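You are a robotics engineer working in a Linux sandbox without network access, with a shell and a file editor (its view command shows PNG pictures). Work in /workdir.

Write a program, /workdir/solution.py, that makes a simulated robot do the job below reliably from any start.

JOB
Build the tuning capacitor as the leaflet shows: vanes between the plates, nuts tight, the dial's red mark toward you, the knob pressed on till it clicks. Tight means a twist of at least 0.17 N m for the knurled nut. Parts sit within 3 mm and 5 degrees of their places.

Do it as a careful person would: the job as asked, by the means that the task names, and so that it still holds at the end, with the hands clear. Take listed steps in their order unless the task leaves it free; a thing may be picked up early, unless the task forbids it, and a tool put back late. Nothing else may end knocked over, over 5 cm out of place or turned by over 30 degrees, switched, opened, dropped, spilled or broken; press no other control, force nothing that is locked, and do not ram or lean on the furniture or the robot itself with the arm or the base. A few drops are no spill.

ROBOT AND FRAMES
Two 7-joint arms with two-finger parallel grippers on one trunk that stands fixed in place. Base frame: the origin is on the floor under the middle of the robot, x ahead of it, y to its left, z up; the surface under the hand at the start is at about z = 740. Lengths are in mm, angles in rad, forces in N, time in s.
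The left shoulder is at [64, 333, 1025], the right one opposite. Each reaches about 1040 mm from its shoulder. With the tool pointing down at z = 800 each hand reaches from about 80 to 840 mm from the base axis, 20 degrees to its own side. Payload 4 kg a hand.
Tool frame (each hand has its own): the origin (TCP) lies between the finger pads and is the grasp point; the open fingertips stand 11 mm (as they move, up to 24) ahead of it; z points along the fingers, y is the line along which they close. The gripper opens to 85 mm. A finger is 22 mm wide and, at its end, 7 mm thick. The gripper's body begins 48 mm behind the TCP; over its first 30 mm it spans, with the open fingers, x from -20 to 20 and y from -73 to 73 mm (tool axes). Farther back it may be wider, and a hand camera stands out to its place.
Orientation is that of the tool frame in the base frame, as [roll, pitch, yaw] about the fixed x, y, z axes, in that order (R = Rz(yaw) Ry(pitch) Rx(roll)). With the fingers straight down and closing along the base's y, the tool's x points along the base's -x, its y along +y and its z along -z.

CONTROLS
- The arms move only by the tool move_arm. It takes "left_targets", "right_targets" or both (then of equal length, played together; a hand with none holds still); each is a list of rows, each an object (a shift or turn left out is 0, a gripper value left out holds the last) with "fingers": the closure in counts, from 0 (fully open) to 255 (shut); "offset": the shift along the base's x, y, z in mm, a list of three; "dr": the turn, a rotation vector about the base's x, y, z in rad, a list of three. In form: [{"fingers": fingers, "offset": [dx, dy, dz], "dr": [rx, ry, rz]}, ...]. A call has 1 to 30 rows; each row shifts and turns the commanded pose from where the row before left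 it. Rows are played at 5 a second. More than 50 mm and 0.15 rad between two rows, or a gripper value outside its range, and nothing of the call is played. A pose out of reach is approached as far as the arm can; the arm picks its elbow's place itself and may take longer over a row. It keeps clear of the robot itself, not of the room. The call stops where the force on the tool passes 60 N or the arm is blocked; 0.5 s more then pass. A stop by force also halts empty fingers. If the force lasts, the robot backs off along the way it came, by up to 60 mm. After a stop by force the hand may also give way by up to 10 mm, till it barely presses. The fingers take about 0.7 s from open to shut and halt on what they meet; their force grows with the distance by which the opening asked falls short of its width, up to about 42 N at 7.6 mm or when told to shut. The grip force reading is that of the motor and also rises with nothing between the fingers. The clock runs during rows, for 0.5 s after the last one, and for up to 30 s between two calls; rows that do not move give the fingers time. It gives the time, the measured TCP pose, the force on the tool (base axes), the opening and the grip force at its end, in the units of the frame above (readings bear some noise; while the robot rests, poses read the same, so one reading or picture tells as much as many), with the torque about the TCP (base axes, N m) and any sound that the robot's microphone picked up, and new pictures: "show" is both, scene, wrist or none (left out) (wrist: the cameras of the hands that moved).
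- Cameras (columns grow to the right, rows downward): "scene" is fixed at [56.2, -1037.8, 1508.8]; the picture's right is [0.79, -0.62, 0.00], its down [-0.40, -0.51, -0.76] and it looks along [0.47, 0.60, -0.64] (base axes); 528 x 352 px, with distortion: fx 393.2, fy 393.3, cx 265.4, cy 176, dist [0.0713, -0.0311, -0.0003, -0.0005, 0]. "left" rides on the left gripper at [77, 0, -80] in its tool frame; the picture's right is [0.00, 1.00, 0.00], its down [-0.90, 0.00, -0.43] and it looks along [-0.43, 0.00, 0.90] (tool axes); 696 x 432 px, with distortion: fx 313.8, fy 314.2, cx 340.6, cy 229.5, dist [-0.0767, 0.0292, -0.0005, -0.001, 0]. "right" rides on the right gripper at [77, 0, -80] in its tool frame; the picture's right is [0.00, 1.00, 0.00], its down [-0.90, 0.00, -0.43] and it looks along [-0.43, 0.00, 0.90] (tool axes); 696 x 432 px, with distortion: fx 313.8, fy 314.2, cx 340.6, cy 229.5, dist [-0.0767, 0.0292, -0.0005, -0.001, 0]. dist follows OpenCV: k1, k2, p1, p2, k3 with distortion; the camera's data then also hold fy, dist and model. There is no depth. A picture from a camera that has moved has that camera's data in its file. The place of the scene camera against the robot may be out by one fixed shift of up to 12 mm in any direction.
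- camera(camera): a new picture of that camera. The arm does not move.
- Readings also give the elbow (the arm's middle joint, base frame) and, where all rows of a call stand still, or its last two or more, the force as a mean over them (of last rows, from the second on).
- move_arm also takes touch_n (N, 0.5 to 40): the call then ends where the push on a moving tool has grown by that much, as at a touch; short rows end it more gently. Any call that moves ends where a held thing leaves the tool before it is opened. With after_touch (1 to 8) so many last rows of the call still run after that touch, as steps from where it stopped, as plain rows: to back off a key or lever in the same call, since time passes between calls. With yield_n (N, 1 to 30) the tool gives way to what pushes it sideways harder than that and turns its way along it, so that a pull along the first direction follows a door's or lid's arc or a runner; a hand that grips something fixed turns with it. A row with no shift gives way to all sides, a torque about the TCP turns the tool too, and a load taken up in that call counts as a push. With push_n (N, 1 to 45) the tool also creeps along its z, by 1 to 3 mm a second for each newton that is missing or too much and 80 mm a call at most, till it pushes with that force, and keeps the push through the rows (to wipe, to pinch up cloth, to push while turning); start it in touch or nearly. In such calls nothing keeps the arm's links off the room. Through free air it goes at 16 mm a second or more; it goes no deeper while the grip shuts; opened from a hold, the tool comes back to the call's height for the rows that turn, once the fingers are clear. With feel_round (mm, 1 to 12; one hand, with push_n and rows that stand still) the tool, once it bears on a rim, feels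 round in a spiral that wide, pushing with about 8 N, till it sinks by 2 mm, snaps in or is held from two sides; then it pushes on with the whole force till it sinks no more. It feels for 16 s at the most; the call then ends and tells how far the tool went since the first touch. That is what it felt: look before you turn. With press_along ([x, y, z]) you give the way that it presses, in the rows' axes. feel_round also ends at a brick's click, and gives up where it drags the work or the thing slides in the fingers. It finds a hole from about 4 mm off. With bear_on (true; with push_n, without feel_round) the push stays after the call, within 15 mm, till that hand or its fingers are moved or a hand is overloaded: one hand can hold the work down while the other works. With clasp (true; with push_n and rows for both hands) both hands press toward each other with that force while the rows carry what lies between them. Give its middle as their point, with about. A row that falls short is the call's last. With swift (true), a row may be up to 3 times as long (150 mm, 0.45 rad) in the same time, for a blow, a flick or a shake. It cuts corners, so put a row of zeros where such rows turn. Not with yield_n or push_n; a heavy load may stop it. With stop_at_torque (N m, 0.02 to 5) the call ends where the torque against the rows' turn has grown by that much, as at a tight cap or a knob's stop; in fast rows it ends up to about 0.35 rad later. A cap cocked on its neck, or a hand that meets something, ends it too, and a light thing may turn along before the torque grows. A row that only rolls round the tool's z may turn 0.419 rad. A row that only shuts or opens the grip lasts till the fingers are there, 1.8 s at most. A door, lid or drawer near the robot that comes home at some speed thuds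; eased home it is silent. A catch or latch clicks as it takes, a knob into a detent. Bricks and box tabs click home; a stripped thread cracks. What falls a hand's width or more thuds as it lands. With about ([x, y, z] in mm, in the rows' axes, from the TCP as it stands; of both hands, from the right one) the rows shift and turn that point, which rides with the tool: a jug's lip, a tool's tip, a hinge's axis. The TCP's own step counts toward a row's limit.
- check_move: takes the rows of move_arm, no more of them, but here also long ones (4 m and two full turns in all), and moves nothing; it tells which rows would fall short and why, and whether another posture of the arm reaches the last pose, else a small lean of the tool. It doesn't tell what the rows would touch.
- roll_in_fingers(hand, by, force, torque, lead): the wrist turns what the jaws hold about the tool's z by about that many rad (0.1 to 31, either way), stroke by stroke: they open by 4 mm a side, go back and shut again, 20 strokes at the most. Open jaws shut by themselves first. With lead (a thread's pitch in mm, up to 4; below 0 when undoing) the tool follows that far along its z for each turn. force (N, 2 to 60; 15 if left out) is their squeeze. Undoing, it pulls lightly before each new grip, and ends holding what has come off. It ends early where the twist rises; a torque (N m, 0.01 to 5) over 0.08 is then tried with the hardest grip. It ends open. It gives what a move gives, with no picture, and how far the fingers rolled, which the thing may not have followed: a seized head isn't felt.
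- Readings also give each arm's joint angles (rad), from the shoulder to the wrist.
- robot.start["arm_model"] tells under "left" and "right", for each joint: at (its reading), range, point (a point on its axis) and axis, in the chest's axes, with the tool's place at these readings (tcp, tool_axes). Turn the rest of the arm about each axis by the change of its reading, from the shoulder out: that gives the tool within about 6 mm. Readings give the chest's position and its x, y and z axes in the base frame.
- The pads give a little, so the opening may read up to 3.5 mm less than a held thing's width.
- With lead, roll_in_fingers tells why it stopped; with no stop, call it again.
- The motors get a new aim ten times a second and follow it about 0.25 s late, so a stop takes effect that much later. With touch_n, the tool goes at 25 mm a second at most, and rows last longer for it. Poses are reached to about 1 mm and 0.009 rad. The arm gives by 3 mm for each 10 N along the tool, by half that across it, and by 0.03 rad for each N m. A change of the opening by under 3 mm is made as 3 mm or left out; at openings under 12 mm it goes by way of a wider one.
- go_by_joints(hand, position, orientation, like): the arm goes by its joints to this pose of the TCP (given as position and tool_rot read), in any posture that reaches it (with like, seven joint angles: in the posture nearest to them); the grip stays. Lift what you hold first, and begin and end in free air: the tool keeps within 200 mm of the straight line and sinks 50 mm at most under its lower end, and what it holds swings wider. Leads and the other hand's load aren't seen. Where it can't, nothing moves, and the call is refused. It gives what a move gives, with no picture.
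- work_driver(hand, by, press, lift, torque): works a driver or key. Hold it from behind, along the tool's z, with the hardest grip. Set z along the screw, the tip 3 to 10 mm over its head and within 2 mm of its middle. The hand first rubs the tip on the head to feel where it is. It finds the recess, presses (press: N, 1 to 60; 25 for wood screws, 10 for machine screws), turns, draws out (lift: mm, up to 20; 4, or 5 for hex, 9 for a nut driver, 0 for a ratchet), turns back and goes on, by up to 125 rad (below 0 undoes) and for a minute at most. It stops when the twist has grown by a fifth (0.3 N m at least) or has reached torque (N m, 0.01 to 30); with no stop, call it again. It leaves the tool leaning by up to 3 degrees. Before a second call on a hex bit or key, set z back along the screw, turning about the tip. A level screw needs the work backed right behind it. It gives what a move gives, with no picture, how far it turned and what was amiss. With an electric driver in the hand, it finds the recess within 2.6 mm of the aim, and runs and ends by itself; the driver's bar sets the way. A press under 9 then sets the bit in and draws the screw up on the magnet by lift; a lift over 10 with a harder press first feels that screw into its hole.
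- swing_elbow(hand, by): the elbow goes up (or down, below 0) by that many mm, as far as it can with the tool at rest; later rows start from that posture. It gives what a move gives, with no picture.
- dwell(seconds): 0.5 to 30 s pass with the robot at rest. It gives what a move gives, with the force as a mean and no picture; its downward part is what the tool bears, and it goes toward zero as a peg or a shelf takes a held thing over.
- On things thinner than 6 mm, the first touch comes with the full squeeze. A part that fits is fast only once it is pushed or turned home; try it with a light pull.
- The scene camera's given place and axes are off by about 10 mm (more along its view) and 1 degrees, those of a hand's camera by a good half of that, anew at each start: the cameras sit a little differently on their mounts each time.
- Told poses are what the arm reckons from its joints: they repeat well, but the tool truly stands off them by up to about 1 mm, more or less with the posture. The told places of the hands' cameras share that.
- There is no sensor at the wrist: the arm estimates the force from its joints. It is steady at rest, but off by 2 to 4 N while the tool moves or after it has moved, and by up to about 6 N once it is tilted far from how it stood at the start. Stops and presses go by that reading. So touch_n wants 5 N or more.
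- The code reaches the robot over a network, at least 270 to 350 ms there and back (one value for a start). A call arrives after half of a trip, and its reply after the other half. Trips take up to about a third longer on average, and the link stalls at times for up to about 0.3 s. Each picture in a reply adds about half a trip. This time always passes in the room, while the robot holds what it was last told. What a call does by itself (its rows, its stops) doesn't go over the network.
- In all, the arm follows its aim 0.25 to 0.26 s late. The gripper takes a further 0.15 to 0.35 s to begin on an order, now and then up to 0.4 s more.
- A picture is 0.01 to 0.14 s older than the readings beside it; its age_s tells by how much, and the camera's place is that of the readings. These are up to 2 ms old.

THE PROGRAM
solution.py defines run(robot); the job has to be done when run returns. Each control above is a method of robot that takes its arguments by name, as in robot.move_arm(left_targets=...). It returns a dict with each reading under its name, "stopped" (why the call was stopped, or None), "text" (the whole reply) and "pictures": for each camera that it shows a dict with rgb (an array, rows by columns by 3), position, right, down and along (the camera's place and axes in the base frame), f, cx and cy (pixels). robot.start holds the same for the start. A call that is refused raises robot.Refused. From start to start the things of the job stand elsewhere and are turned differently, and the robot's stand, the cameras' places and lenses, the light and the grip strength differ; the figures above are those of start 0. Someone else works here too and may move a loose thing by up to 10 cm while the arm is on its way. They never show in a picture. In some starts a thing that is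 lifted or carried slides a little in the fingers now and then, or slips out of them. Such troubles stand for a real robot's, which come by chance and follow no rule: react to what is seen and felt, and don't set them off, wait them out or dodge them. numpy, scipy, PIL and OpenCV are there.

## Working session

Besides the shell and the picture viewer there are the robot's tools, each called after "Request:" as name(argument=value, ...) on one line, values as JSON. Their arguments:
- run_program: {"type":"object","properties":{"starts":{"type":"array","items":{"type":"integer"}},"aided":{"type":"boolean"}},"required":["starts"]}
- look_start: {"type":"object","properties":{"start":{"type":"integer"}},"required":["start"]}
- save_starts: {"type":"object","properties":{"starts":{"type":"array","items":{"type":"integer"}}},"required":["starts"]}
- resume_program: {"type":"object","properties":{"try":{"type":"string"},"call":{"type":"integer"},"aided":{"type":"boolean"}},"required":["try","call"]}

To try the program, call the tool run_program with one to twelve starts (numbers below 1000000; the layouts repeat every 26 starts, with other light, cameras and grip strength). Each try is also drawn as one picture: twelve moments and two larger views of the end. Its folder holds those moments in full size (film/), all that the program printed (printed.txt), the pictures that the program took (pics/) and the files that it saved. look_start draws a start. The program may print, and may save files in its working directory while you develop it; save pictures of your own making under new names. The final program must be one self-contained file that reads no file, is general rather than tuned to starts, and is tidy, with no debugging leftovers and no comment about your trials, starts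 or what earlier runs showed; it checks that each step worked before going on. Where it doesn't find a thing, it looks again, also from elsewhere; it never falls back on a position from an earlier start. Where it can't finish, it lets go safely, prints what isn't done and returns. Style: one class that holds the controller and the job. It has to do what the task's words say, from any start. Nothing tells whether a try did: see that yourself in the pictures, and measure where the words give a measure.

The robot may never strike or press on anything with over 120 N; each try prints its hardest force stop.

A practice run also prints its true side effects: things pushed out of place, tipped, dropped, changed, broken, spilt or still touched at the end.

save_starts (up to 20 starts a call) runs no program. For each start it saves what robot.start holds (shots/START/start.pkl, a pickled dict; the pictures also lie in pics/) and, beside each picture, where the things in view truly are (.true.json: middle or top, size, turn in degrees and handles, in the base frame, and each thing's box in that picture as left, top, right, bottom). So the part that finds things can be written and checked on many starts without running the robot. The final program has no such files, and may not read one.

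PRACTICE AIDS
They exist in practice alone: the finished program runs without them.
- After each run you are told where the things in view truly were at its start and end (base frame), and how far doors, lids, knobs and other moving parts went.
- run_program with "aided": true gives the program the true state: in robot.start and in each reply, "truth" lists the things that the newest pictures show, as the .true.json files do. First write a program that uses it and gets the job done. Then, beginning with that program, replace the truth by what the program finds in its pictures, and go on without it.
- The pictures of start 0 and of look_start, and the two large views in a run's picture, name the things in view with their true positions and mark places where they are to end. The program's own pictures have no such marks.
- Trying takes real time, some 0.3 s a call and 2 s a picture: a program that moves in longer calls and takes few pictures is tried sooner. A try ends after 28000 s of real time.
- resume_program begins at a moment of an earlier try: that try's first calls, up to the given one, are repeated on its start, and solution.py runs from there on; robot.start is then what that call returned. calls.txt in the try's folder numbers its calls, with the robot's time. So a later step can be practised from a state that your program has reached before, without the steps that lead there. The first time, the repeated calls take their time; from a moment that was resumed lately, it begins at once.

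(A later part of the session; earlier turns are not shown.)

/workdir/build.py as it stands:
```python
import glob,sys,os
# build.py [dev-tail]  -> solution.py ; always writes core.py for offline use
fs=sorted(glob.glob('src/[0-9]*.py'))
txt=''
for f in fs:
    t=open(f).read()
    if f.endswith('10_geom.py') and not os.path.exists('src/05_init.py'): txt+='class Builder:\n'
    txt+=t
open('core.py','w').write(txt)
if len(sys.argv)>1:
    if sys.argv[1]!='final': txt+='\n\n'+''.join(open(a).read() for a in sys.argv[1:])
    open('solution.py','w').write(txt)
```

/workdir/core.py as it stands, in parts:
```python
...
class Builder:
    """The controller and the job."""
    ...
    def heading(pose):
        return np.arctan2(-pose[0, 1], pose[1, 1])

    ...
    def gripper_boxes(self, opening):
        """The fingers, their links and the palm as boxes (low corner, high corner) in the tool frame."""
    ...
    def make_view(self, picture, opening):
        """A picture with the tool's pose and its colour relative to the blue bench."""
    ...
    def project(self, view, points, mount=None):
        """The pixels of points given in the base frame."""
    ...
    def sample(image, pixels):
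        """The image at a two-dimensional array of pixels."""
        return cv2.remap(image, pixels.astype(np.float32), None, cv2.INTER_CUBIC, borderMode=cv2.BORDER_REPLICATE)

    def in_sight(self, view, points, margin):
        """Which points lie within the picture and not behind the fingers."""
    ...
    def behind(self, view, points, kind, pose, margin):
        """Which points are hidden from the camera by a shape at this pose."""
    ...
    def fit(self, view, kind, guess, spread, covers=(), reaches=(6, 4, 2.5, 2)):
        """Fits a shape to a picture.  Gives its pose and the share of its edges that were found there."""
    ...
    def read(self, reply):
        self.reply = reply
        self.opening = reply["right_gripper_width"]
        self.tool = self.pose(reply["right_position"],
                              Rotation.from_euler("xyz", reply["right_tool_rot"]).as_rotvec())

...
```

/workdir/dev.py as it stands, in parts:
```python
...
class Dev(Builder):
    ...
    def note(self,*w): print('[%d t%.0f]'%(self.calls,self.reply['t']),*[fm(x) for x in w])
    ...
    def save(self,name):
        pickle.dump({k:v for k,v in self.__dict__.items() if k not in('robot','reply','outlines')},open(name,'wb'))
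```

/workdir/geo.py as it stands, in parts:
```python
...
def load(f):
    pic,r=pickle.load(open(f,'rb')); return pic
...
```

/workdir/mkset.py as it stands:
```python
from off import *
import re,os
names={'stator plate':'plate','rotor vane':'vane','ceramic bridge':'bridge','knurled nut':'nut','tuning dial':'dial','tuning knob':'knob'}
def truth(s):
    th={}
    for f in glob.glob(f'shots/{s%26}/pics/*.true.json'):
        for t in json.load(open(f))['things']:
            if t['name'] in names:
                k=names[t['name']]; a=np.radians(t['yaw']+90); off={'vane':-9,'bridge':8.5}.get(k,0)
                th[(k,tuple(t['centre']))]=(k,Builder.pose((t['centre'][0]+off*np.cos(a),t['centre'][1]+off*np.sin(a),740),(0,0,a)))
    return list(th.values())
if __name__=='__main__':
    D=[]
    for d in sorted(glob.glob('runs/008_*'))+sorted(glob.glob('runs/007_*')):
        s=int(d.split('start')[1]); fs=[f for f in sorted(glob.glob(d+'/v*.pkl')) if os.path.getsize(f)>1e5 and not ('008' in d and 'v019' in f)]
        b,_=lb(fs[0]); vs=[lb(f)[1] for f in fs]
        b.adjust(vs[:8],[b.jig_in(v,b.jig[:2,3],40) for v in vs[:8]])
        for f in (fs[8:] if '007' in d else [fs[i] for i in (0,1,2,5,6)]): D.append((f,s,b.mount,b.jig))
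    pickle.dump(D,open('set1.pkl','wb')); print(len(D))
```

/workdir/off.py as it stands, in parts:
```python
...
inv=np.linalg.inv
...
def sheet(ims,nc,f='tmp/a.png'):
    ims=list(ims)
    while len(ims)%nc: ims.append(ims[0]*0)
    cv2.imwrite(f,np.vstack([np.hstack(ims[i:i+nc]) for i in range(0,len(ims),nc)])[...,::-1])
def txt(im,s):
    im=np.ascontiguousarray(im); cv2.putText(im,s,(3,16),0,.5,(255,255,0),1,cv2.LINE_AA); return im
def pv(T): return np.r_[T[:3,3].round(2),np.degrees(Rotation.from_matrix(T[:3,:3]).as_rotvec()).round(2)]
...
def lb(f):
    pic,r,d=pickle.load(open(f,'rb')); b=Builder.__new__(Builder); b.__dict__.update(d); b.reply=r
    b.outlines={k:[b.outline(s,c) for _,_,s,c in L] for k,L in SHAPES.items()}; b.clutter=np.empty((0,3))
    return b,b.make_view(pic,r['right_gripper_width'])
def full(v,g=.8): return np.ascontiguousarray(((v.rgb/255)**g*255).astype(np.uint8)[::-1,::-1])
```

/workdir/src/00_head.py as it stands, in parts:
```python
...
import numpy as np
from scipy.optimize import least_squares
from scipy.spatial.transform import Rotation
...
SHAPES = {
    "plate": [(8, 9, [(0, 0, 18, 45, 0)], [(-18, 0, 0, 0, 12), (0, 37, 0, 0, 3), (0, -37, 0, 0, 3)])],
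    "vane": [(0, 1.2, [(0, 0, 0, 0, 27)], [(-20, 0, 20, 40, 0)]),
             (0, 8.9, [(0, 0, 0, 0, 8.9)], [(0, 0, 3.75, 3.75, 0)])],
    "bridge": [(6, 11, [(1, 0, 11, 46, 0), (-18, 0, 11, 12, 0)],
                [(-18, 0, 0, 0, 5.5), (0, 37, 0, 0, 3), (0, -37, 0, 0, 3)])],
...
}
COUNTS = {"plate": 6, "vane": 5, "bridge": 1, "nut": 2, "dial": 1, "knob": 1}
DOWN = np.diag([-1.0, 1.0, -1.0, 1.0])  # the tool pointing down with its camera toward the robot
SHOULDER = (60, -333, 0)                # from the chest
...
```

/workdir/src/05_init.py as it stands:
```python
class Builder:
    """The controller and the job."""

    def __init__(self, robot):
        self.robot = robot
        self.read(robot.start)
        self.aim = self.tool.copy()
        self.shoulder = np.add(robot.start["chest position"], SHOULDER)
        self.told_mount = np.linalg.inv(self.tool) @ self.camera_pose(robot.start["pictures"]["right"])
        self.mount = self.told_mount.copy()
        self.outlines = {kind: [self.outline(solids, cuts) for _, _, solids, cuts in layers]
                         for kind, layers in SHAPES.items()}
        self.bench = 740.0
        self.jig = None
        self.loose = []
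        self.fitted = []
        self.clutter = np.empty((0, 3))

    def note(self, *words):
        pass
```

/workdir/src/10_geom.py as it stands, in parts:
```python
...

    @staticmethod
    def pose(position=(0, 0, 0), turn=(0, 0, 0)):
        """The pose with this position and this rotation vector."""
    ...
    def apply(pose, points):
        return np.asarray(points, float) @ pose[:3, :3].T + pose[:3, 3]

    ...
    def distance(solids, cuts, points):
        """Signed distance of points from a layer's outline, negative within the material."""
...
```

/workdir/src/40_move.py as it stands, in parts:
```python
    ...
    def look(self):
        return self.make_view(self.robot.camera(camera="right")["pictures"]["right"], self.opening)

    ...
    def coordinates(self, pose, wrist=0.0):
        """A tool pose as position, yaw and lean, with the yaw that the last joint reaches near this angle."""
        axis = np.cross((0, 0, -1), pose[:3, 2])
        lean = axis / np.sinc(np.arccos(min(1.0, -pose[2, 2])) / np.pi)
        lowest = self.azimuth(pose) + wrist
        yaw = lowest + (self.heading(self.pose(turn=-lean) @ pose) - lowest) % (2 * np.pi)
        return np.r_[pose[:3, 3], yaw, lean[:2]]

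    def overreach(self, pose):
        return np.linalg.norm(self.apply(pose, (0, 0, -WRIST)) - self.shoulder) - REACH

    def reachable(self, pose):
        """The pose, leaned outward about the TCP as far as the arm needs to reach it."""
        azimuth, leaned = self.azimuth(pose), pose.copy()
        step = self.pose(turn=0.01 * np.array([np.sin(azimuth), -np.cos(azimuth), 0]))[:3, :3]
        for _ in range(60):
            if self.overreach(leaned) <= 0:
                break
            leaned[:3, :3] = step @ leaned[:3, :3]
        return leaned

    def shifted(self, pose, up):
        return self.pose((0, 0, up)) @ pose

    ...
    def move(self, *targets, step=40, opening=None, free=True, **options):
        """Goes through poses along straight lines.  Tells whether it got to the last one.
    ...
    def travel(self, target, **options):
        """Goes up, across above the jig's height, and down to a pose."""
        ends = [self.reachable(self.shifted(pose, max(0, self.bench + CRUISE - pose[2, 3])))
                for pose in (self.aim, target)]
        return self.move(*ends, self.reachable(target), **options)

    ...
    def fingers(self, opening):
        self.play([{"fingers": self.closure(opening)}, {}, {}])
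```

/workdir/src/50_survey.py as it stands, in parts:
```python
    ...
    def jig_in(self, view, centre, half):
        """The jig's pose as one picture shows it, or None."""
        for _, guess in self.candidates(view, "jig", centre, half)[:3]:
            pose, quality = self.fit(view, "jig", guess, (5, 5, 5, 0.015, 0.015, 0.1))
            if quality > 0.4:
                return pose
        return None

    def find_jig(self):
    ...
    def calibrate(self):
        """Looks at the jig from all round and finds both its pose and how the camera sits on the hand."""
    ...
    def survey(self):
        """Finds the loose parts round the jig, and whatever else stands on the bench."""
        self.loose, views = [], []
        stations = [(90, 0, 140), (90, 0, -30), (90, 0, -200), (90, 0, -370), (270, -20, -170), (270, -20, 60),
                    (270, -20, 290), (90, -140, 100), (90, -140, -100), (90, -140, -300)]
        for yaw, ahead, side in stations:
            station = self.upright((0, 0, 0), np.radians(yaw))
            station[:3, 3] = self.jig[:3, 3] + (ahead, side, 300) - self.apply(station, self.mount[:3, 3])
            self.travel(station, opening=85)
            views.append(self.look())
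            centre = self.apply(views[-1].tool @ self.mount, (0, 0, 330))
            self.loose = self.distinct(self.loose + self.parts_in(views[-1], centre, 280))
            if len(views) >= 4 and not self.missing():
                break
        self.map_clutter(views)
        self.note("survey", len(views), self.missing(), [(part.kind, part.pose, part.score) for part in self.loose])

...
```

View /workdir/tmp/a.png

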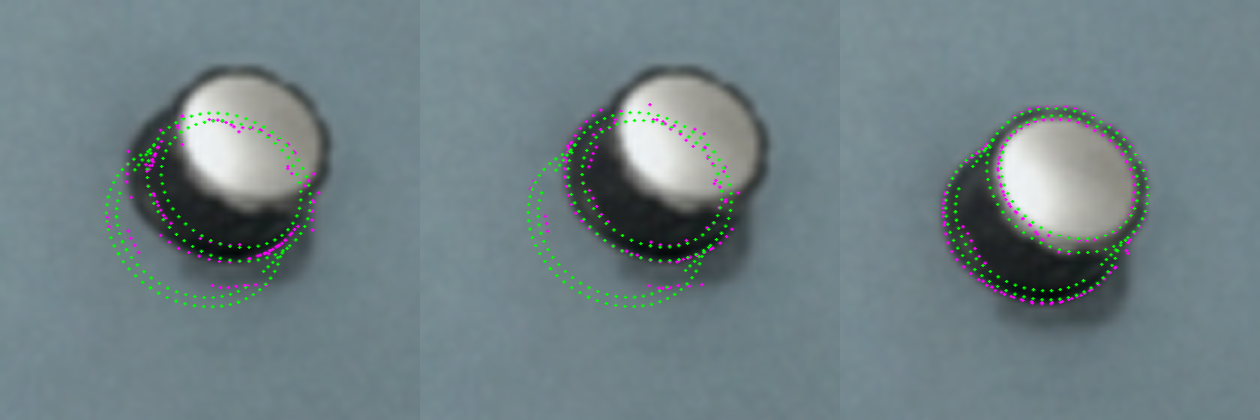

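```bash
cd /workdir; cat > src/30_detect.py <<'E'
    # ------------------------------------------------------------------ finding things on the bench

    @staticmethod
    def grid(centre, half, height, step=2.0):
        """A level square of points round a centre; rows run along x."""
        ticks = np.arange(-round(half / step), round(half / step) + 1) * step
        x, y = np.meshgrid(centre[0] + ticks, centre[1] + ticks, indexing="ij")
        return np.stack([x, y, np.full_like(x, height)], -1)

    def colours(self, view, points):
        """How far the picture shows something other than bench, and brass, at these points."""
        pixels = self.project(view, points)
        warmth, light = self.sample(view.warmth, pixels), self.sample(view.light, pixels)
        solid = np.maximum((warmth - 0.04) / 0.08, (-0.9 - light) / 0.3)
        return np.clip(solid, 0, 1), np.clip((warmth - 0.55) / 0.2, 0, 1)

    def footprint(self, kind, points):
        """Signed distance from a shape as seen from above."""
        return np.min([self.distance(solids, cuts, points) for _, _, solids, cuts in SHAPES[kind]], 0)

    def contrast(self, view, kind, points, masks):
        """For each pair of masks slid over a grid: how well the first is filled by a part and the second by bench."""
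        solid, brass = self.colours(view, points)
        filled = solid * {"vane": 0.5 + 0.5 * brass, "dial": 1, "jig": 1}.get(kind, 1 - brass)
        seen = self.in_sight(view, points, 4).astype(np.float32)

        def mean(image, mask):
            mask = (mask / mask.sum()).astype(np.float32)
            known = cv2.matchTemplate(seen, mask, cv2.TM_CCORR)
            return cv2.matchTemplate(image * seen, mask, cv2.TM_CCORR) / np.maximum(known, 0.7)

        return np.array([mean(filled, inside) + mean(1 - solid, round_it) - 1 for inside, round_it in masks])

    def candidates(self, view, kind, centre, half):
        """Where a flat template of this kind matches the picture, best first."""
        level, size, gap, yaws = TEMPLATES[kind]
        yaws, square = np.radians(yaws), self.grid((0, 0), size, 0)
        away = [self.footprint(kind, self.apply(self.pose(turn=(0, 0, -yaw)), square)) for yaw in yaws]
        scores = self.contrast(view, kind, self.grid(centre, half + size, self.bench + level),
                               [(gaps < -0.5, (gaps > gap) & (gaps < gap + 5)) for gaps in away])
        best, turns, places = scores.max(0), yaws[scores.argmax(0)], self.grid(centre, half, self.bench)
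        found = []
        while best.max() > 0.55 and len(found) < 12:
            cell = np.unravel_index(best.argmax(), best.shape)
            found.append(self.pose(places[cell], (0, 0, turns[cell])))
            best[np.linalg.norm(places - places[cell], axis=2) < 28] = 0
        return found

    def silhouette(self, view, kind, guess, slack):
        """Shifts a guess by up to slack to where its silhouette stands out best.  Gives (pose, score)."""
        size = TEMPLATES[kind][1] + 14
        points = self.grid(guess[:2, 3], size, self.bench)
        inside, near, far = (self.behind(view, points.reshape(-1, 3), kind, guess, margin).reshape(points.shape[:2])
                             for margin in (-0.5, 2, 6))
        scores = self.contrast(view, kind, self.grid(guess[:2, 3], size + slack, self.bench), [(inside, far & ~near)])[0]
        cell = np.unravel_index(scores.argmax(), scores.shape)
        return self.pose(self.grid((0, 0), slack, 0)[cell]) @ guess, float(scores[cell])

    def rings(self, view, image, pose, height, radii, count=48):
        """An image's values on circles round a shape's axis, masked where they are out of sight."""
        angles = np.linspace(0, 2 * np.pi, count, endpoint=False)
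        radius, angle = np.meshgrid(radii, angles, indexing="ij")
        points = self.apply(pose, np.stack([radius * np.cos(angle), radius * np.sin(angle), 0 * angle + height], -1))
        return np.ma.array(self.sample(image, self.project(view, points)), mask=~self.in_sight(view, points, 1))

    def red_mark(self, view, pose):
        """The dial's pose turned so that its red mark points along -x, or None if no mark shows."""
        red = self.rings(view, view.red, pose, 1.6, np.arange(13, 19.1, 1), 180)
        weight = np.clip((red - np.ma.median(red)).filled(0) - 0.25, 0, 0.25).sum(0)
        if weight.sum() < 3:
            return None
        angle = np.angle(np.sum(weight * np.exp(1j * np.linspace(0, 2 * np.pi, 180, endpoint=False))))
        return pose @ self.pose(turn=(0, 0, angle - np.pi))

    def looks_right(self, view, kind, pose):
        """Tells a nut, with its hole, from the knob, with its black rim."""
        centre, face, rim = (np.ma.median(self.rings(view, view.light, pose, SHAPES[kind][-1][1], radii))
                             for radii in ((0.5, 1.2), (4.5, 6), (12.6,)))
        if np.ma.is_masked(centre + face + rim):
            return False
        return centre < face - 0.4 if kind == "nut" else rim < face - 0.4 < centre

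    def identify(self, view, kind, guess):
        """The part of this kind that lies near a guess, or None."""
        guess, score = self.silhouette(view, kind, guess, 10)
        if kind == "dial":
            guess = self.red_mark(view, guess)
        if score < 0.65 or guess is None:
            return None
        turn = 0.15 if kind in ("plate", "vane", "bridge") else 0
        pose, quality = self.fit(view, kind, guess, (4, 4, 0.3, 0, 0, turn), self.assembly())
        if kind == "dial":
            pose = self.red_mark(view, pose)
        if pose is None or quality < 0.5 or (kind in ("nut", "knob") and not self.looks_right(view, kind, pose)):
            return None
        score = self.silhouette(view, kind, pose, 0)[1]
        return SimpleNamespace(kind=kind, pose=pose, score=score + quality) if score > 0.72 else None

    def assembly(self):
        return [("jig", self.jig)] + [(part.kind, part.pose) for part in self.fitted]

    def parts_in(self, view, centre, half):
        """The loose parts that a picture shows within a square of the bench."""
        found = [self.identify(view, kind, guess) for kind in COUNTS
                 for guess in self.candidates(view, kind, centre, half)
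                 if self.footprint("jig", self.apply(np.linalg.inv(self.jig), guess[:3, 3])) > 0]
        return self.distinct(sorted(filter(None, found), key=lambda part: -part.score))

    def distinct(self, parts):
        """Keeps the first of the finds that overlap."""
        kept = []
        for part in parts:
            points = self.top_points(part.kind, part.pose)
            if all(self.footprint(other.kind, self.apply(np.linalg.inv(other.pose), points)).min() > -3
                   for other in kept):
                kept.append(part)
        return kept

E
python3 - <<'E'
s=open('src/00_head.py').read()
s=s.replace('''COUNTS =''','''# Flat templates for the first search: height, half size, gap to the bench round it, turns in degrees.
TEMPLATES = {"plate": (9, 58, 1.5, range(0, 360, 8)), "vane": (2, 36, 1.5, range(0, 360, 8)),
             "bridge": (11, 58, 1.5, range(0, 360, 8)), "nut": (11, 26, 5, [0]), "dial": (2, 30, 1.5, [0]),
             "knob": (9, 30, 5, [0]), "jig": (12, 80, 5, range(-40, 41, 5))}
COUNTS =''')
open('src/00_head.py','w').write(s)
s=open('src/10_geom.py').read()
s=s.replace('''    @staticmethod
    def tip_length''','''    def top_points(self, kind, pose):
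        """Points all over the tops of a shape's layers."""
        square, points = self.grid((0, 0), 60, 0, 3.0).reshape(-1, 3)[:, :2], []
        for (_, top, solids, cuts), (rim, _, _) in zip(SHAPES[kind], self.outlines[kind]):
            flat = np.vstack([rim, square[self.distance(solids, cuts, square) < 0]])
            points.append(np.column_stack([flat, np.full(len(flat), top)]))
        return self.apply(pose, np.vstack(points))

    @staticmethod
    def tip_length''')
open('src/10_geom.py','w').write(s)
s=open('src/50_survey.py').read()
s=s.replace("for _, guess in self.candidates","for guess in self.candidates")
s=s.replace('''            self.loose = self.distinct(self.loose + self.parts_in(views[-1], centre, 280))''','''            found = self.loose + self.parts_in(views[-1], centre, 280)
            self.loose = self.distinct(sorted(found, key=lambda part: -part.score))''')
open('src/50_survey.py','w').write(s)
E
python3 build.py; cat > t5.py <<'E'
from mkset import *
import time,sys,collections
from multiprocessing import Pool
cv2.setNumThreads(1)
def one(a):
    f,s,m,j=a; b,v=lb(f); b.mount=m; b.jig=j; b.bench=j[2,3]; t0=time.time()
    c=b.apply(v.tool@m,(0,0,300)); F=b.parts_in(v,c,280); T=truth(s); out=[]; sc=[]
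    for p in F:
        d=min([np.linalg.norm(p.pose[:2,3]-q[:2,3]) for k,q in T if k==p.kind]+[999])
        if d>4.5: out.append(('FALSE',p.kind,pv(p.pose)[:2],round(p.score,2),round(d)))
        else: sc.append((p.kind,p.score))
    for k,q in T:
        if b.in_sight(v,b.top_points(k,q),3).all() and not b.behind(v,b.top_points(k,q),'jig',j,1).any() and not any(p.kind==k and np.linalg.norm(p.pose[:2,3]-q[:2,3])<4.5 for p in F):
            cam=(v.tool@m)[:3,3]; d=q[:3,3]-cam; ang=np.degrees(np.arccos(-d[2]/np.linalg.norm(d)))
            if ang<48:
                g,s1=b.silhouette(v,k,q,4); p,ql=b.fit(v,k,q,(4,4,.3,0,0,.1),b.assembly())
                out.append(('miss',k,round(ang),round(s1,2),round(ql,2),b.looks_right(v,k,p) if k in('nut','knob') else ''))
            
    return f,out,sc,time.time()-t0
if __name__=='__main__':
    S=collections.defaultdict(list);tt=[]
    for f,out,sc,t in Pool(2).map(one,pickle.load(open(sys.argv[1],'rb'))):
        if out: print(f[5:],*out)
        for k,x in sc: S[k].append(x)
        tt.append(t)
    print(np.mean(tt),{k:(len(x),np.percentile(x,[0,10,50]).round(2)) for k,x in S.items()})
E
OMP_NUM_THREADS=1 python3 t5.py set1.pkl
```

```text
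008_start0/v003.pkl ('miss', 'knob', 48, 0.95, 0.56, np.False_)
008_start0/v007.pkl ('miss', 'nut', 37, 0.85, 0.94, np.True_)
008_start1/v003.pkl ('miss', 'nut', 42, 0.76, 0.96, np.True_)
008_start10/v003.pkl ('miss', 'nut', 42, 0.79, 0.97, np.True_) ('miss', 'knob', 47, 0.97, 0.67, np.False_)
008_start11/v003.pkl ('miss', 'vane', 5, 0.64, 0.93, '')
008_start2/v003.pkl ('miss', 'vane', 7, 0.67, 0.88, '') ('miss', 'knob', 41, 0.97, 0.59, np.False_)
008_start3/v003.pkl ('miss', 'knob', 41, 0.95, 0.7, np.True_)
008_start4/v003.pkl ('miss', 'nut', 48, 0.76, 0.97, np.True_)
008_start5/v003.pkl ('miss', 'nut', 40, 0.8, 0.97, np.True_)
008_start6/v003.pkl ('miss', 'vane', 9, 0.52, 0.96, '') ('miss', 'knob', 46, 0.95, 0.66, np.False_)
008_start7/v003.pkl ('miss', 'knob', 44, 0.95, 0.56, np.False_)
008_start7/v007.pkl ('miss', 'nut', 41, 0.77, 0.91, np.True_)
008_start8/v003.pkl ('miss', 'nut', 39, 0.79, 1.0, np.True_)
008_start9/v003.pkl ('miss', 'knob', 45, 0.94, 0.54, np.False_)
007_start0/v021.pkl ('miss', 'vane', 18, 0.48, 0.88, '')
007_start0/v023.pkl ('miss', 'vane', 44, 0.63, 0.94, '') ('miss', 'vane', 35, 0.63, 0.98, '')
007_start21/v023.pkl ('miss', 'vane', 44, 0.69, 0.98, '') ('miss', 'vane', 32, 0.65, 0.91, '') ('miss', 'vane', 41, 0.65, 0.97, '') ('miss', 'vane', 34, 0.61, 0.85, '')
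007_start3/v023.pkl ('miss', 'vane', 39, 0.67, 0.98, '') ('miss', 'vane', 33, 0.71, 0.86, '')
1.9704251087887186 {'plate': (204, array([1.74, 1.84, 1.92])), 'vane': (262, array([1.62, 1.79, 1.89])), 'dial': (35, array([1.65, 1.77, 1.89])), 'nut': (20, array([1.52, 1.58, 1.78])), 'bridge': (58, array([1.79, 1.84, 1.93])), 'knob': (11, array([1.44, 1.46, 1.6 ]))}
```

```bash
cd /workdir; python3 - <<'E'
from mkset import *
D={f:(s,m,j) for f,s,m,j in pickle.load(open('set1.pkl','rb'))}
ims=[]
for f in ['008_start1/v003','008_start6/v003','008_start7/v007','007_start21/v023']:
    b,v=lb('runs/'+f+'.pkl'); s=np.clip(np.maximum((v.warmth-.04)/.08,(-.9-v.light)/.3),0,1); br=np.clip((v.warmth-.55)/.2,0,1)
    ims+=[txt(full(v),f),(np.dstack([s,br,np.clip((-.9-v.light)/.3,0,1)])*255).astype(np.uint8)[::-1,::-1]]
sheet(ims,2)
E
```

```text
(no output)
```

View /workdir/tmp/a.png

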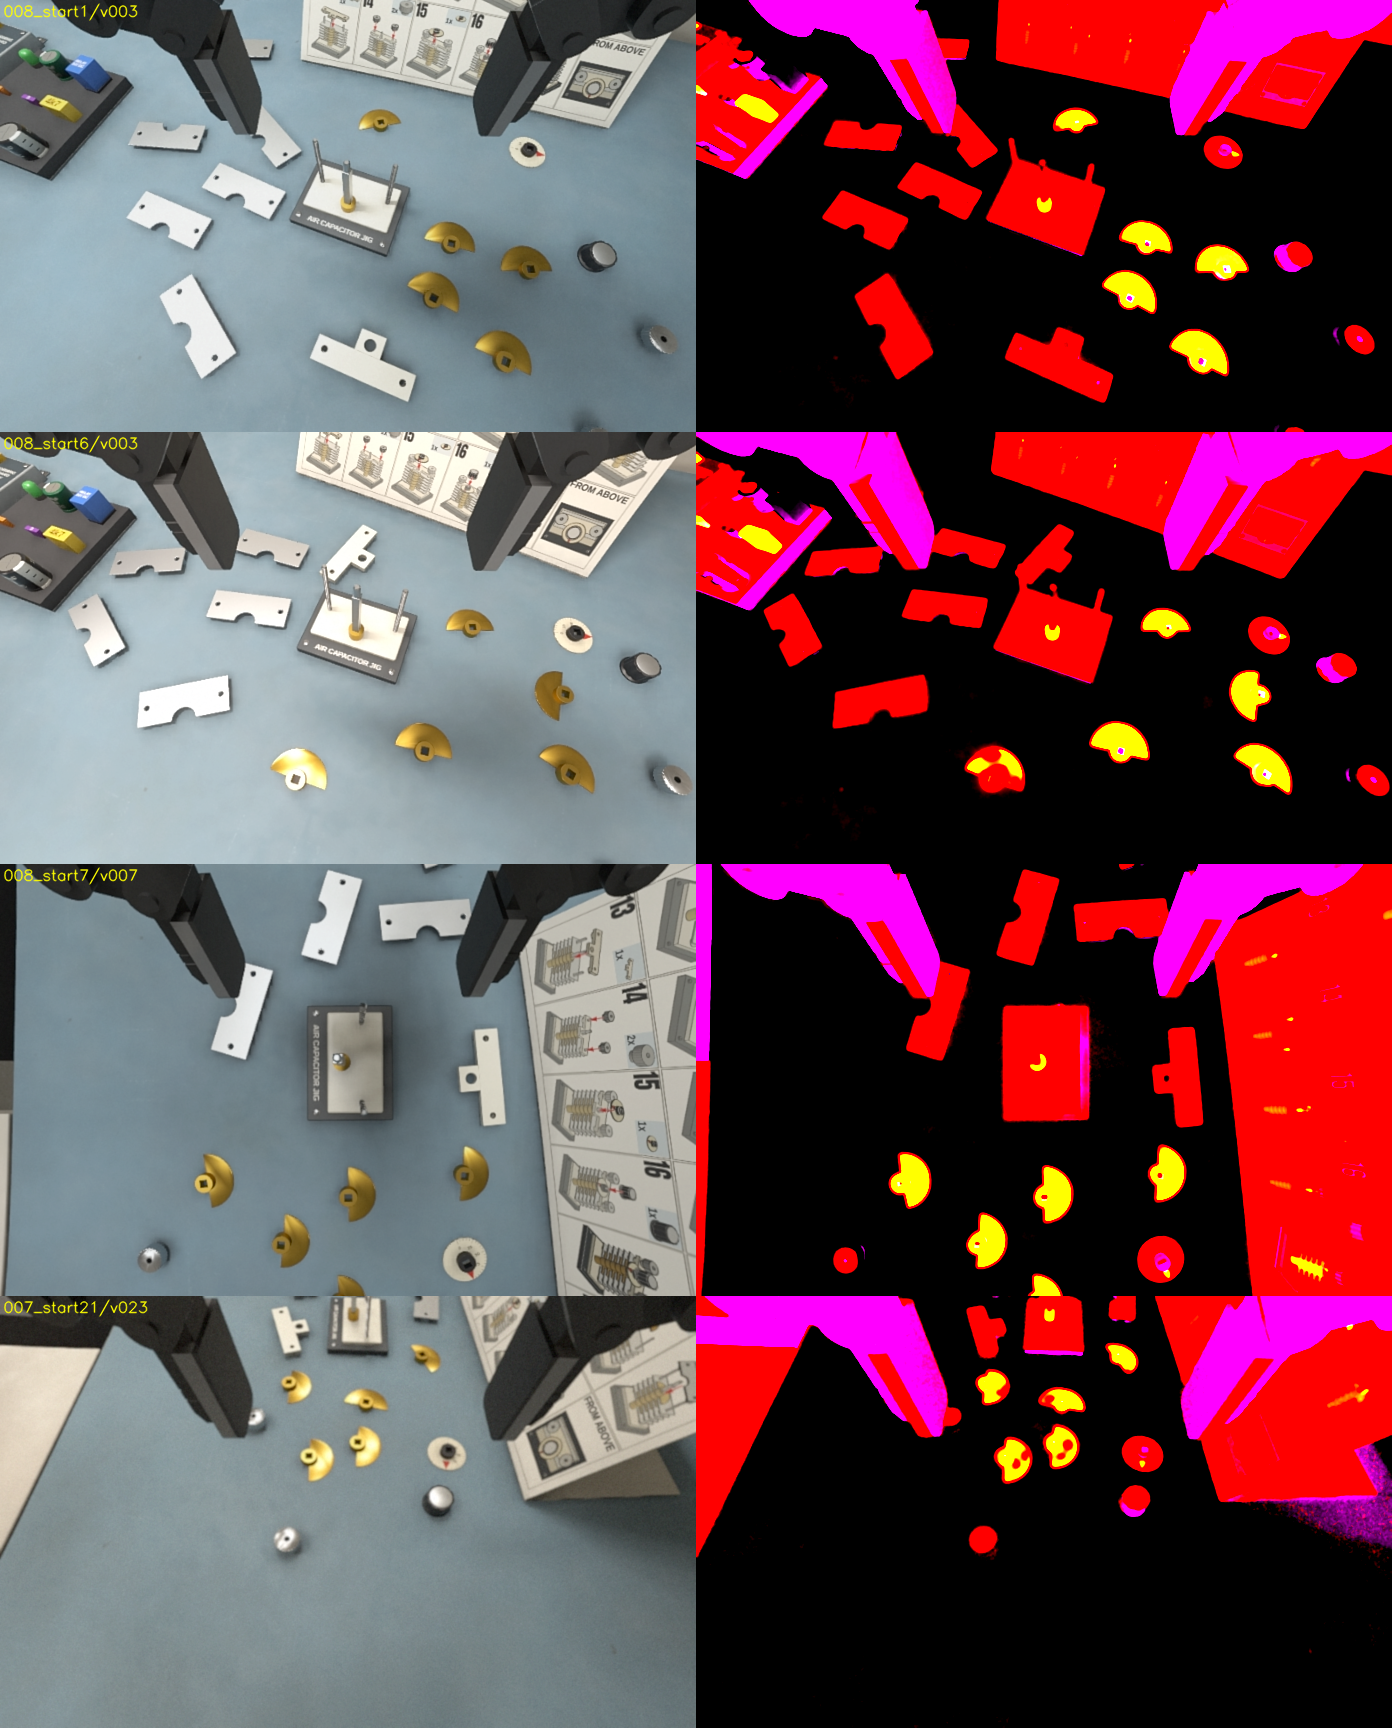

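```bash
cd /workdir; python3 - <<'E'
s=open('src/30_detect.py').read()
s=s.replace('"vane": 0.5 + 0.5 * brass','"vane": 0.85 + 0.15 * brass')
s=s.replace('''        centre, face, rim = (np.ma.median(self.rings(view, view.light, pose, SHAPES[kind][-1][1], radii))
                             for radii in ((0.5, 1.2), (4.5, 6), (12.6,)))
        if np.ma.is_masked(centre + face + rim):
            return False
        return centre < face - 0.4 if kind == "nut" else rim < face - 0.4 < centre
''','''        rings = [self.rings(view, view.light, pose, SHAPES[kind][-1][1], radii).compressed()
                 for radii in ((0.5, 1.2), (4.5, 6), (13, 14))]
        if not all(map(len, rings)):
            return False
        centre, face, rim = (np.percentile(ring, share) for ring, share in zip(rings, (50, 50, 25)))
        return centre < face - 0.4 if kind == "nut" else rim < face - 0.4 < centre
''')
s=s.replace('''self.silhouette(view, kind, guess, 10)''','''self.silhouette(view, kind, guess, 10 if kind == "knob" else 0)''')
s=s.replace("if score < 0.65 or","if score < 0.5 or").replace("quality < 0.5 or","quality < 0.45 or").replace("score > 0.72","score > 0.7")
s=s.replace("for margin in (-0.5, 2, 6))","for margin in (-0.5, 3, 7))")
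open('src/30_detect.py','w').write(s)
s=open('src/00_head.py').read()
s=s.replace('"nut": (11, 26, 5, [0])','"nut": (16, 26, 3, [0])')
open('src/00_head.py','w').write(s)
E
python3 build.py; OMP_NUM_THREADS=1 python3 t5.py set1.pkl
```

```text
008_start1/v003.pkl ('miss', 'nut', 42, 0.77, 0.96, np.True_)
008_start10/v003.pkl ('miss', 'nut', 42, 0.79, 0.97, np.True_)
008_start10/v007.pkl ('FALSE', 'nut', array([ 451.11, -464.02]), 1.27, 242)
008_start3/v003.pkl ('miss', 'knob', 41, 0.96, 0.7, np.True_)
008_start3/v005.pkl ('FALSE', 'nut', array([ 442.15, -431.29]), 1.29, 202)
008_start4/v003.pkl ('miss', 'nut', 48, 0.76, 0.97, np.True_)
008_start4/v013.pkl ('FALSE', 'plate', array([ 570.67, -338.88]), 1.26, 5)
008_start5/v003.pkl ('FALSE', 'plate', array([ 547.1 , -193.01]), 1.37, 6) ('miss', 'nut', 40, 0.8, 0.97, np.True_)
008_start6/v003.pkl ('miss', 'knob', 46, 0.95, 0.66, np.True_)
008_start6/v005.pkl ('FALSE', 'nut', array([ 711.36, -434.6 ]), 1.26, 392)
008_start7/v013.pkl ('FALSE', 'plate', array([ 562.01, -331.47]), 1.25, 6)
008_start8/v003.pkl ('miss', 'nut', 39, 0.79, 1.0, np.True_)
008_start8/v007.pkl ('FALSE', 'vane', array([ 451.74, -725.35]), 1.26, 6)
008_start8/v013.pkl ('FALSE', 'plate', array([ 516.8 , -394.97]), 1.4, 6)
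007_start21/v021.pkl ('FALSE', 'bridge', array([ 485.38, -497.33]), 1.45, 9)
007_start21/v023.pkl ('FALSE', 'bridge', array([ 485.15, -495.67]), 1.46, 7)
007_start3/v023.pkl ('miss', 'vane', 39, 0.87, 0.98, '')
1.922002503569697 {'plate': (208, array([1.67, 1.87, 1.95])), 'vane': (274, array([1.49, 1.84, 1.93])), 'bridge': (56, array([1.89, 1.93, 1.98])), 'dial': (35, array([1.73, 1.82, 1.91])), 'nut': (22, array([1.54, 1.6 , 1.76])), 'knob': (16, array([1.44, 1.47, 1.56]))}
```

```bash
cd /workdir; python3 - <<'E'
s=open('src/30_detect.py').read()
s=s.replace('10 if kind == "knob" else 0','0 if kind == "nut" else 10')
s=s.replace('''        if pose is None or quality < 0.45 or (kind''','''        if pose is None or quality < (0.4 if kind == "knob" else 0.6) or (kind''')
s=s.replace('''        if pose is None or quality < (0.4 if kind == "knob" else 0.6) or (kind in ("nut", "knob") and not self.looks_right(view, kind, pose)):
            return None
''','''        if pose is None or quality < (0.4 if kind == "knob" else 0.6):
            return None
        if kind in ("nut", "knob") and not self.looks_right(view, kind, pose):
            return None
''')
open('src/30_detect.py','w').write(s)
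E
python3 build.py; OMP_NUM_THREADS=1 python3 t5.py set1.pkl
```

```text
008_start1/v003.pkl ('miss', 'nut', 42, 0.77, 0.96, np.True_)
008_start10/v003.pkl ('miss', 'nut', 42, 0.79, 0.97, np.True_)
008_start3/v003.pkl ('miss', 'knob', 41, 0.96, 0.7, np.True_)
008_start4/v003.pkl ('miss', 'nut', 48, 0.76, 0.97, np.True_)
008_start5/v003.pkl ('miss', 'nut', 40, 0.8, 0.97, np.True_)
008_start6/v003.pkl ('miss', 'knob', 46, 0.95, 0.66, np.True_)
008_start8/v003.pkl ('miss', 'nut', 39, 0.79, 1.0, np.True_)
007_start0/v023.pkl ('miss', 'vane', 44, 0.87, 0.94, '')
007_start21/v023.pkl ('miss', 'nut', 19, 0.97, 0.54, np.True_)
1.8799335889413322 {'plate': (211, array([1.66, 1.86, 1.95])), 'vane': (276, array([1.57, 1.83, 1.93])), 'bridge': (59, array([1.86, 1.92, 1.98])), 'dial': (35, array([1.73, 1.82, 1.9 ])), 'nut': (21, array([1.58, 1.65, 1.78])), 'knob': (16, array([1.44, 1.47, 1.56]))}
```

```bash
cd /workdir; python3 - <<'E'
s=open('src/30_detect.py').read()
s=s.replace('''        if pose is None or quality < (0.4 if kind == "knob" else 0.6):
            return None
        if kind in ("nut", "knob") and not self.looks_right(view, kind, pose):
            return None
        score = self.silhouette(view, kind, pose, 0)[1]
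        return SimpleNamespace(kind=kind, pose=pose, score=score + quality) if score > 0.7 else None
''','''        if pose is None or (kind in ROUND and not self.looks_right(view, kind, pose)):
            return None
        score = self.silhouette(view, kind, pose, 0)[1]
        if score < 0.7 or score + quality < (1.36 if kind in ROUND else 1.5):
            return None
        return SimpleNamespace(kind=kind, pose=pose, score=score + quality)
''')
open('src/30_detect.py','w').write(s)
s=open('src/00_head.py').read()
s=s.replace('''DOWN = np.diag''','''ROUND = ("nut", "knob")
# Where the fingers take a part: x, y, the fingertips' height, and the part's width there.
GRIPS = {"plate": (0, 26, 5, 36), "vane": (0, 0, 3.5, 18), "bridge": (-8.5, 0, 4.5, 41),
         "nut": (0, 0, 7.5, 24), "dial": (0, 0, 3.7, 18), "knob": (0, 0, 5, 28)}
# The height of a part's underside in the jig's frame when it first meets a post or the shaft.
ENTRY = {"plate": 91, "vane": 103, "bridge": 97, "nut": 91, "dial": 103, "knob": 103}
# The leaflet's steps: each part with its seat in the jig's frame.
STEPS = ([("vane", (0, 0, 24 + 4.5 * layer)) if layer % 2 else ("plate", (18, 0, 16 + 4.5 * layer))
          for layer in range(11)]
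         + [("bridge", (18, 0, 70)), ("nut", (18, -37, 81)), ("nut", (18, 37, 81)),
            ("dial", (0, 0, 81)), ("knob", (0, 0, 90))])
# The gripper's body, its camera and the box opposite, as (low corner, high corner) in the tool frame.
BODY = [((-40, -40, -300), (40, 40, -85)), ((40, -24, -130), (100, 24, -74)), ((-55, -20, -130), (-28, 20, -74))]
DOWN = np.diag''')
open('src/00_head.py','w').write(s)
s=open('src/40_move.py').read()
a=s.index('    def reachable'); b=s.index('    def shifted')
s=s[:a]+'''    def reachable(self, pose, pivot=0.0):
        """The pose, leaned outward about a point pivot ahead of the TCP as far as the arm needs to reach it."""
        azimuth, point = self.azimuth(pose), self.apply(pose, (0, 0, pivot))
        step = self.pose(point, 0.01 * np.array([np.sin(azimuth), -np.cos(azimuth), 0])) @ self.pose(-point)
        for _ in range(60):
            if self.overreach(pose) > 0:
                pose = step @ pose
        return pose

'''+s[b:]
open('src/40_move.py','w').write(s)
E
cat > src/60_pick.py <<'E'
    # ------------------------------------------------------------------ picking

    def obstacles(self, but=None):
        things = self.assembly() + [(part.kind, part.pose) for part in self.loose if part is not but]
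        return np.vstack([self.clutter] + [self.top_points(kind, pose) for kind, pose in things])

    def clearance(self, tool, opening, points):
        """How near the hand comes to these points on its way down to a pose."""
        local = self.apply(np.linalg.inv(tool), points)
        local = local[np.hypot(local[:, 0], local[:, 1]) < 125, None]
        low, high = np.vstack([self.gripper_boxes(opening), BODY]).transpose(1, 0, 2)
        return float(np.maximum((local - high).max(-1), (low - local)[..., :2].max(-1)).min(initial=50))

    def grasp(self, part, points, any_way=False):
        """The best pose of the tool for taking a part, with its clearance, lean and merit.

        Unless any way will do, the fingers close along the part's x, so that they pass the posts later.
        """
        x, y, tip, width = GRIPS[part.kind]
        turns = (0,) if y or x else range(-90, 90, 10) if any_way or part.kind in ROUND else range(-20, 21, 10)
        length, options = self.tip_length(width), []
        for side in (1, -1):
            for turn in turns:
                upright = part.pose @ self.upright((x, side * y, tip + length), np.radians(90 * side + turn))
                wrist = self.coordinates(upright)[3] - self.azimuth(upright)
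                tool = self.reachable(upright, length)
                lean = float(np.hypot(*tool[:2, 2]))
                tool = self.shifted(tool, 11 * abs(tool[2, 0]) + (width / 2 + 12) * abs(tool[2, 1]))
                room = self.clearance(tool, width + 9, points)
                merit = min(room, 7) - 80 * abs(tool[2, 1]) - 0.02 * abs(turn) - 0.1 * (side < 0)
                if 0.5 < wrist < 2 * np.pi - 0.5:
                    options.append(SimpleNamespace(part=part, tool=tool, room=room, lean=lean, merit=merit))
        return max(options, key=lambda option: option.merit)

    def plan(self, part):
        """The grasp for fitting a part, or else one that will do for bringing it to a better place."""
        points = self.obstacles(part)
        grasp = self.grasp(part, points)
        grasp.direct = grasp.lean < 0.015 and grasp.room > 1.5
        if not grasp.direct:
            other = self.grasp(part, points, any_way=True)
            other.direct = False
            if grasp.lean >= 0.015 or other.room > grasp.room + 1:
                return other
            grasp.direct = True
        return grasp

    def choose(self, kind):
        """The grasp of the part to take next: one with room round it, and near the jig before the stack grows."""
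        return max((self.plan(part) for part in self.loose if part.kind == kind), default=None,
                   key=lambda grasp: min(grasp.room, 4) - np.linalg.norm((grasp.part.pose - self.jig)[:2, 3]) / 100)

    def approach(self, grasp):
        """Goes above a part and looks again.  Gives the part as it lies now, or None if it is gone."""
        part = grasp.part
        if not self.travel(self.shifted(grasp.tool, 45), opening=GRIPS[part.kind][3] + 9):
            return None
        view = self.look()
        fresh = self.identify(view, part.kind, part.pose)
        others = [other for other in self.loose if other is not part]
        self.loose = self.distinct([fresh] * bool(fresh) + self.parts_in(view, part.pose[:2, 3], 120) + others)
        self.note("approach", part.kind, part.pose, fresh and fresh.pose, fresh and fresh.score, grasp.room, grasp.lean, len(self.loose))
        return fresh

    def holds(self, kind):
        return abs(self.opening - GRIPS[kind][3]) < 3.6

    def take(self, grasp):
        """Grips a part and lifts it a little.  Gives its pose in the tool frame, or None."""
        part = grasp.part
        self.move(self.reachable(self.shifted(grasp.tool, 26)))
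        held = None
        if self.move(self.shifted(grasp.tool, 8), step=5, touch_n=8):
            if self.move(grasp.tool, step=3, touch_n=8):
                held = np.linalg.inv(self.tool) @ part.pose
                self.fingers(0)
        self.note("take", part.kind, held, self.opening, np.linalg.inv(grasp.tool) @ self.tool)
        if held is None or not self.holds(part.kind):
            self.fingers(GRIPS[part.kind][3] + 9)
            held = None
        else:
            self.loose = [other for other in self.loose if other is not part]
        self.move(self.reachable(self.shifted(self.aim, 25)), step=10)
        return held

    def free_place(self, part):
        """A place within easy reach with bare bench round it, as near to the part as may be."""
        places = self.grid(self.jig[:2, 3], 400, self.bench, 20.0).reshape(-1, 3)
        places = places[abs(np.linalg.norm((places - self.shoulder)[:, :2], axis=1) - 530) < 130]
        room = cKDTree(self.obstacles(part)[:, :2]).query(places[:, :2])[0]
        room = np.minimum(room, np.linalg.norm(places - self.jig[:3, 3], axis=1) - 80)
        return places[np.argmax(np.minimum(room, 60) - np.linalg.norm(places - part.pose[:3, 3], axis=1) / 20)]

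    def set_down(self, part, held):
        """Puts the held part on a free place of the bench."""
        part.pose = self.pose(self.free_place(part), (0, 0, self.heading(part.pose)))
        tool = part.pose @ np.linalg.inv(held)
        if self.travel(self.shifted(tool, 25)):
            self.move(self.shifted(tool, 0.3), step=2.5, touch_n=6)
        self.fingers(GRIPS[part.kind][3] + 9)
        self.move(self.shifted(self.aim, 30), step=10)
        self.loose.append(part)

    def pick(self, kind):
        """Takes a part of this kind, gripped as it is to be fitted.  Gives its pose in the tool frame."""
        surveys = 0
        for _ in range(14):
            grasp = self.choose(kind)
            if grasp is None:
                surveys += 1
                if surveys > 2:
                    break
                self.survey()
                continue
            part = self.approach(grasp)
            if part is None:
                continue
            grasp = self.plan(part)
            if np.linalg.norm((grasp.tool - self.aim)[:2, 3]) > 20 or (grasp.tool[:3, 0] @ self.aim[:3, 0]) < 0.85:
                continue
            held = self.take(grasp)
            if held is not None and grasp.direct:
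                return held
            if held is not None:
                self.set_down(part, held)
        raise RuntimeError(f"no {kind} could be found and picked up")

E
cat > src/70_fit.py <<'E'
    # ------------------------------------------------------------------ fitting the parts

    def in_hand(self, view, kind, held):
        """The held part's pose in the tool frame as a picture shows it, or None."""
        spread = (1, 3, 1, 0.06, 0.06, 0.02) if kind in ("plate", "bridge") else (1, 2, 1, 0.06, 0.03, 0.15)
        best, most = None, 0.45
        for across, along in ((0, 0), (2.5, 0), (-2.5, 0), (5, 0), (-5, 0), (0, 3), (0, -3)):
            pose, quality = self.fit(view, kind, view.tool @ self.pose((across, 0, along)) @ held, spread,
                                     self.assembly()[:1], reaches=(7, 5, 3, 2))
            if quality > most:
                best, most = np.linalg.inv(view.tool) @ pose, quality
            if most > 0.85:
                break
        self.note("in hand", kind, most, best is not None and np.linalg.inv(held) @ best)
        return best

    def jig_behind(self, view, kind, held):
        """The jig's pose as this picture shows it, past the held part and the stack."""
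        covers = self.assembly()[1:] + [(kind, view.tool @ held)]
        pose, quality = self.fit(view, "jig", self.jig, (0.3, 0.3, 0, 0, 0, 0.002), covers, reaches=(2.5, 2))
        self.note("jig", quality, np.linalg.inv(self.jig) @ pose)
        return pose if quality > 0.4 else self.jig

    def height(self, held):
        return (self.tool @ held)[2, 3] - self.bench

    def align(self, kind, held, seat, nudge=(0, 0)):
        """Brings the held part just above its post or shaft.  Gives its pose in the tool frame."""
        def over(jig, gap):
            return jig @ self.pose((seat[0] + nudge[0], seat[1] + nudge[1], ENTRY[kind] + gap)) @ np.linalg.inv(held)

        if not self.move(over(self.jig, 8), step=20):
            return None
        view = self.look()
        held = self.in_hand(view, kind, held)
        if held is None:
            return None
        jig = self.jig_behind(view, kind, held)
        self.move(over(jig, 5), step=5)
        self.move(over(jig, 2), step=3)
        self.note("aligned", np.linalg.inv(over(jig, 2)) @ self.tool)
        return held

    def lower(self, held, height, step):
        """Lowers the held part to this height, or till it touches.  Tells whether it got there."""
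        return self.move(self.shifted(self.aim, height - self.height(held)), step=step, touch_n=6, free=False)

    def stack(self, kind, held, seat):
        """Threads a plate, a vane, the bridge or the dial on and lets it go at its seat."""
        self.travel(self.jig @ self.pose((*seat[:2], ENTRY[kind] + 15)) @ np.linalg.inv(held))
        for nudge in ((0, 0), (0, 0), (0, 0.5), (0, -0.5), (0.5, 0), (-0.5, 0)):
            held = self.align(kind, held, seat, nudge)
            if held is None:
                return False
            self.lower(held, 85, 1.5)
            held = self.in_hand(self.look(), kind, held)
            self.note("threaded", self.height(held), np.linalg.inv(self.jig) @ self.tool @ held)
            if self.height(held) < 87.5:
                break
            self.move(self.shifted(self.aim, ENTRY[kind] + 6 - self.height(held)), step=5, free=False)
        else:
            return False
        self.lower(held, max(seat[2] + 1, 19 if kind == "plate" else 31.5), 3)
        self.fingers(GRIPS[kind][3] + 7)
        self.move(self.shifted(self.aim, self.bench + 140 - self.aim[2, 3]), step=15)
        return True

    def seated(self, kind, seat):
        view = self.look()
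        pose, quality = self.fit(view, kind, self.jig @ self.pose(seat), (1, 1, 2, 0.03, 0.03, 0.05),
                                 self.assembly(), reaches=(3, 2, 2))
        self.note("seated", kind, quality, np.linalg.inv(self.jig @ self.pose(seat)) @ pose)
        return True

E
sed -i 's/^from scipy.optimize import least_squares/from scipy.spatial import cKDTree/' src/00_head.py
cat > tail_a.py <<'E'


def run(robot):
    b=Dev(robot)
    robot.move_arm(left_targets=[{"offset":[0,36,0]}]*5); b.calls+=1
    b.find_jig()
    b.calibrate()
    b.survey(); b.save('state.pkl')
    for kind,seat in STEPS[:12]:
        held=b.pick(kind)
        if not b.stack(kind,held,seat): return
        b.seated(kind,seat)
        b.fitted.append(SimpleNamespace(kind=kind,pose=b.jig@b.pose(seat)))
        b.save('state%d.pkl'%b.calls)
E
sed -i 's/self.note("survey", len(views), self.missing(), .*/self.note("survey", len(views), self.missing(), len(self.loose))/' src/50_survey.py
python3 build.py dev.py tail_a.py; cat > t6.py <<'E'
from mkset import *
import time
for s in range(26):
    b=Builder(SimpleNamespace(start=pickle.load(open(f'shots/{s}/start.pkl','rb'))))
    v=b.make_view(b.robot.start['pictures']['right'],85); j=b.jig_in(v,v.tool[:2,3]+(100,0),300)
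    b.loose=[SimpleNamespace(kind=k,pose=p) for k,p in truth(s)]
    b.jig=j; F=b.parts_in(v,j[:2,3],200)
    d=np.median([min([q.pose[:2,3]-f.pose[:2,3] for q in b.loose if q.kind==f.kind],key=np.linalg.norm) for f in F],0)
    b.jig=b.pose((*(j[:2,3]+d),740)); out=[]; t0=time.time()
    for k,seat in STEPS:
        g=b.choose(k)
        if g is None: out.append('none '+k); continue
        if g.room<3.5 or not g.direct: out.append('%s room %.1f lean %.0f %s'%(k,g.room,np.degrees(g.lean),'' if g.direct else 'FETCH'))
        b.loose=[p for p in b.loose if p is not g.part]; b.fitted.append(SimpleNamespace(kind=k,pose=b.jig@b.pose(seat)))
    print(s,b.jig[:2,3].round(),out,round(time.time()-t0,1))
E
python3 t6.py
```

```text
0 [ 525. -520.] ['knob room 50.0 lean 5 FETCH'] 0.5
1 [ 525. -521.] [] 0.6
2 [ 524. -471.] ['bridge room -0.8 lean 0 '] 0.5
3 [ 566. -471.] ['dial room 50.0 lean 5 FETCH'] 0.5
4 [ 577. -470.] ['nut room 43.9 lean 6 FETCH', 'knob room 50.0 lean 12 FETCH'] 0.6
5 [ 571. -470.] [] 0.5
6 [ 569. -471.] [] 0.5
7 [ 576. -471.] [] 0.5
8 [ 572. -519.] ['nut room 46.2 lean 12 FETCH'] 0.7
9 [ 571. -469.] ['knob room 50.0 lean 2 FETCH'] 0.5
10 [ 571. -470.] ['knob room 50.0 lean 3 FETCH'] 0.6
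11 [ 575. -469.] [] 0.6
12 [ 526. -470.] [] 0.5
13 [ 573. -470.] [] 0.6
14 [ 575. -472.] [] 0.6
15 [ 518. -468.] [] 0.5
16 [ 616. -469.] ['knob room 50.0 lean 9 FETCH'] 0.5
17 [ 518. -469.] [] 0.6
18 [ 565. -467.] [] 0.6
19 [ 573. -471.] [] 0.6
20 [ 580. -468.] [] 0.5
21 [ 571. -472.] ['bridge room -1.7 lean 0 ', 'knob room 50.0 lean 1 FETCH'] 0.6
22 [ 523. -521.] ['nut room 43.2 lean 4 FETCH'] 0.7
23 [ 570. -470.] ['knob room 50.0 lean 11 FETCH'] 0.6
24 [ 572. -469.] [] 0.6
25 [ 618. -470.] ['dial room 20.1 lean 7 FETCH', 'knob room 50.0 lean 2 FETCH'] 0.6
```

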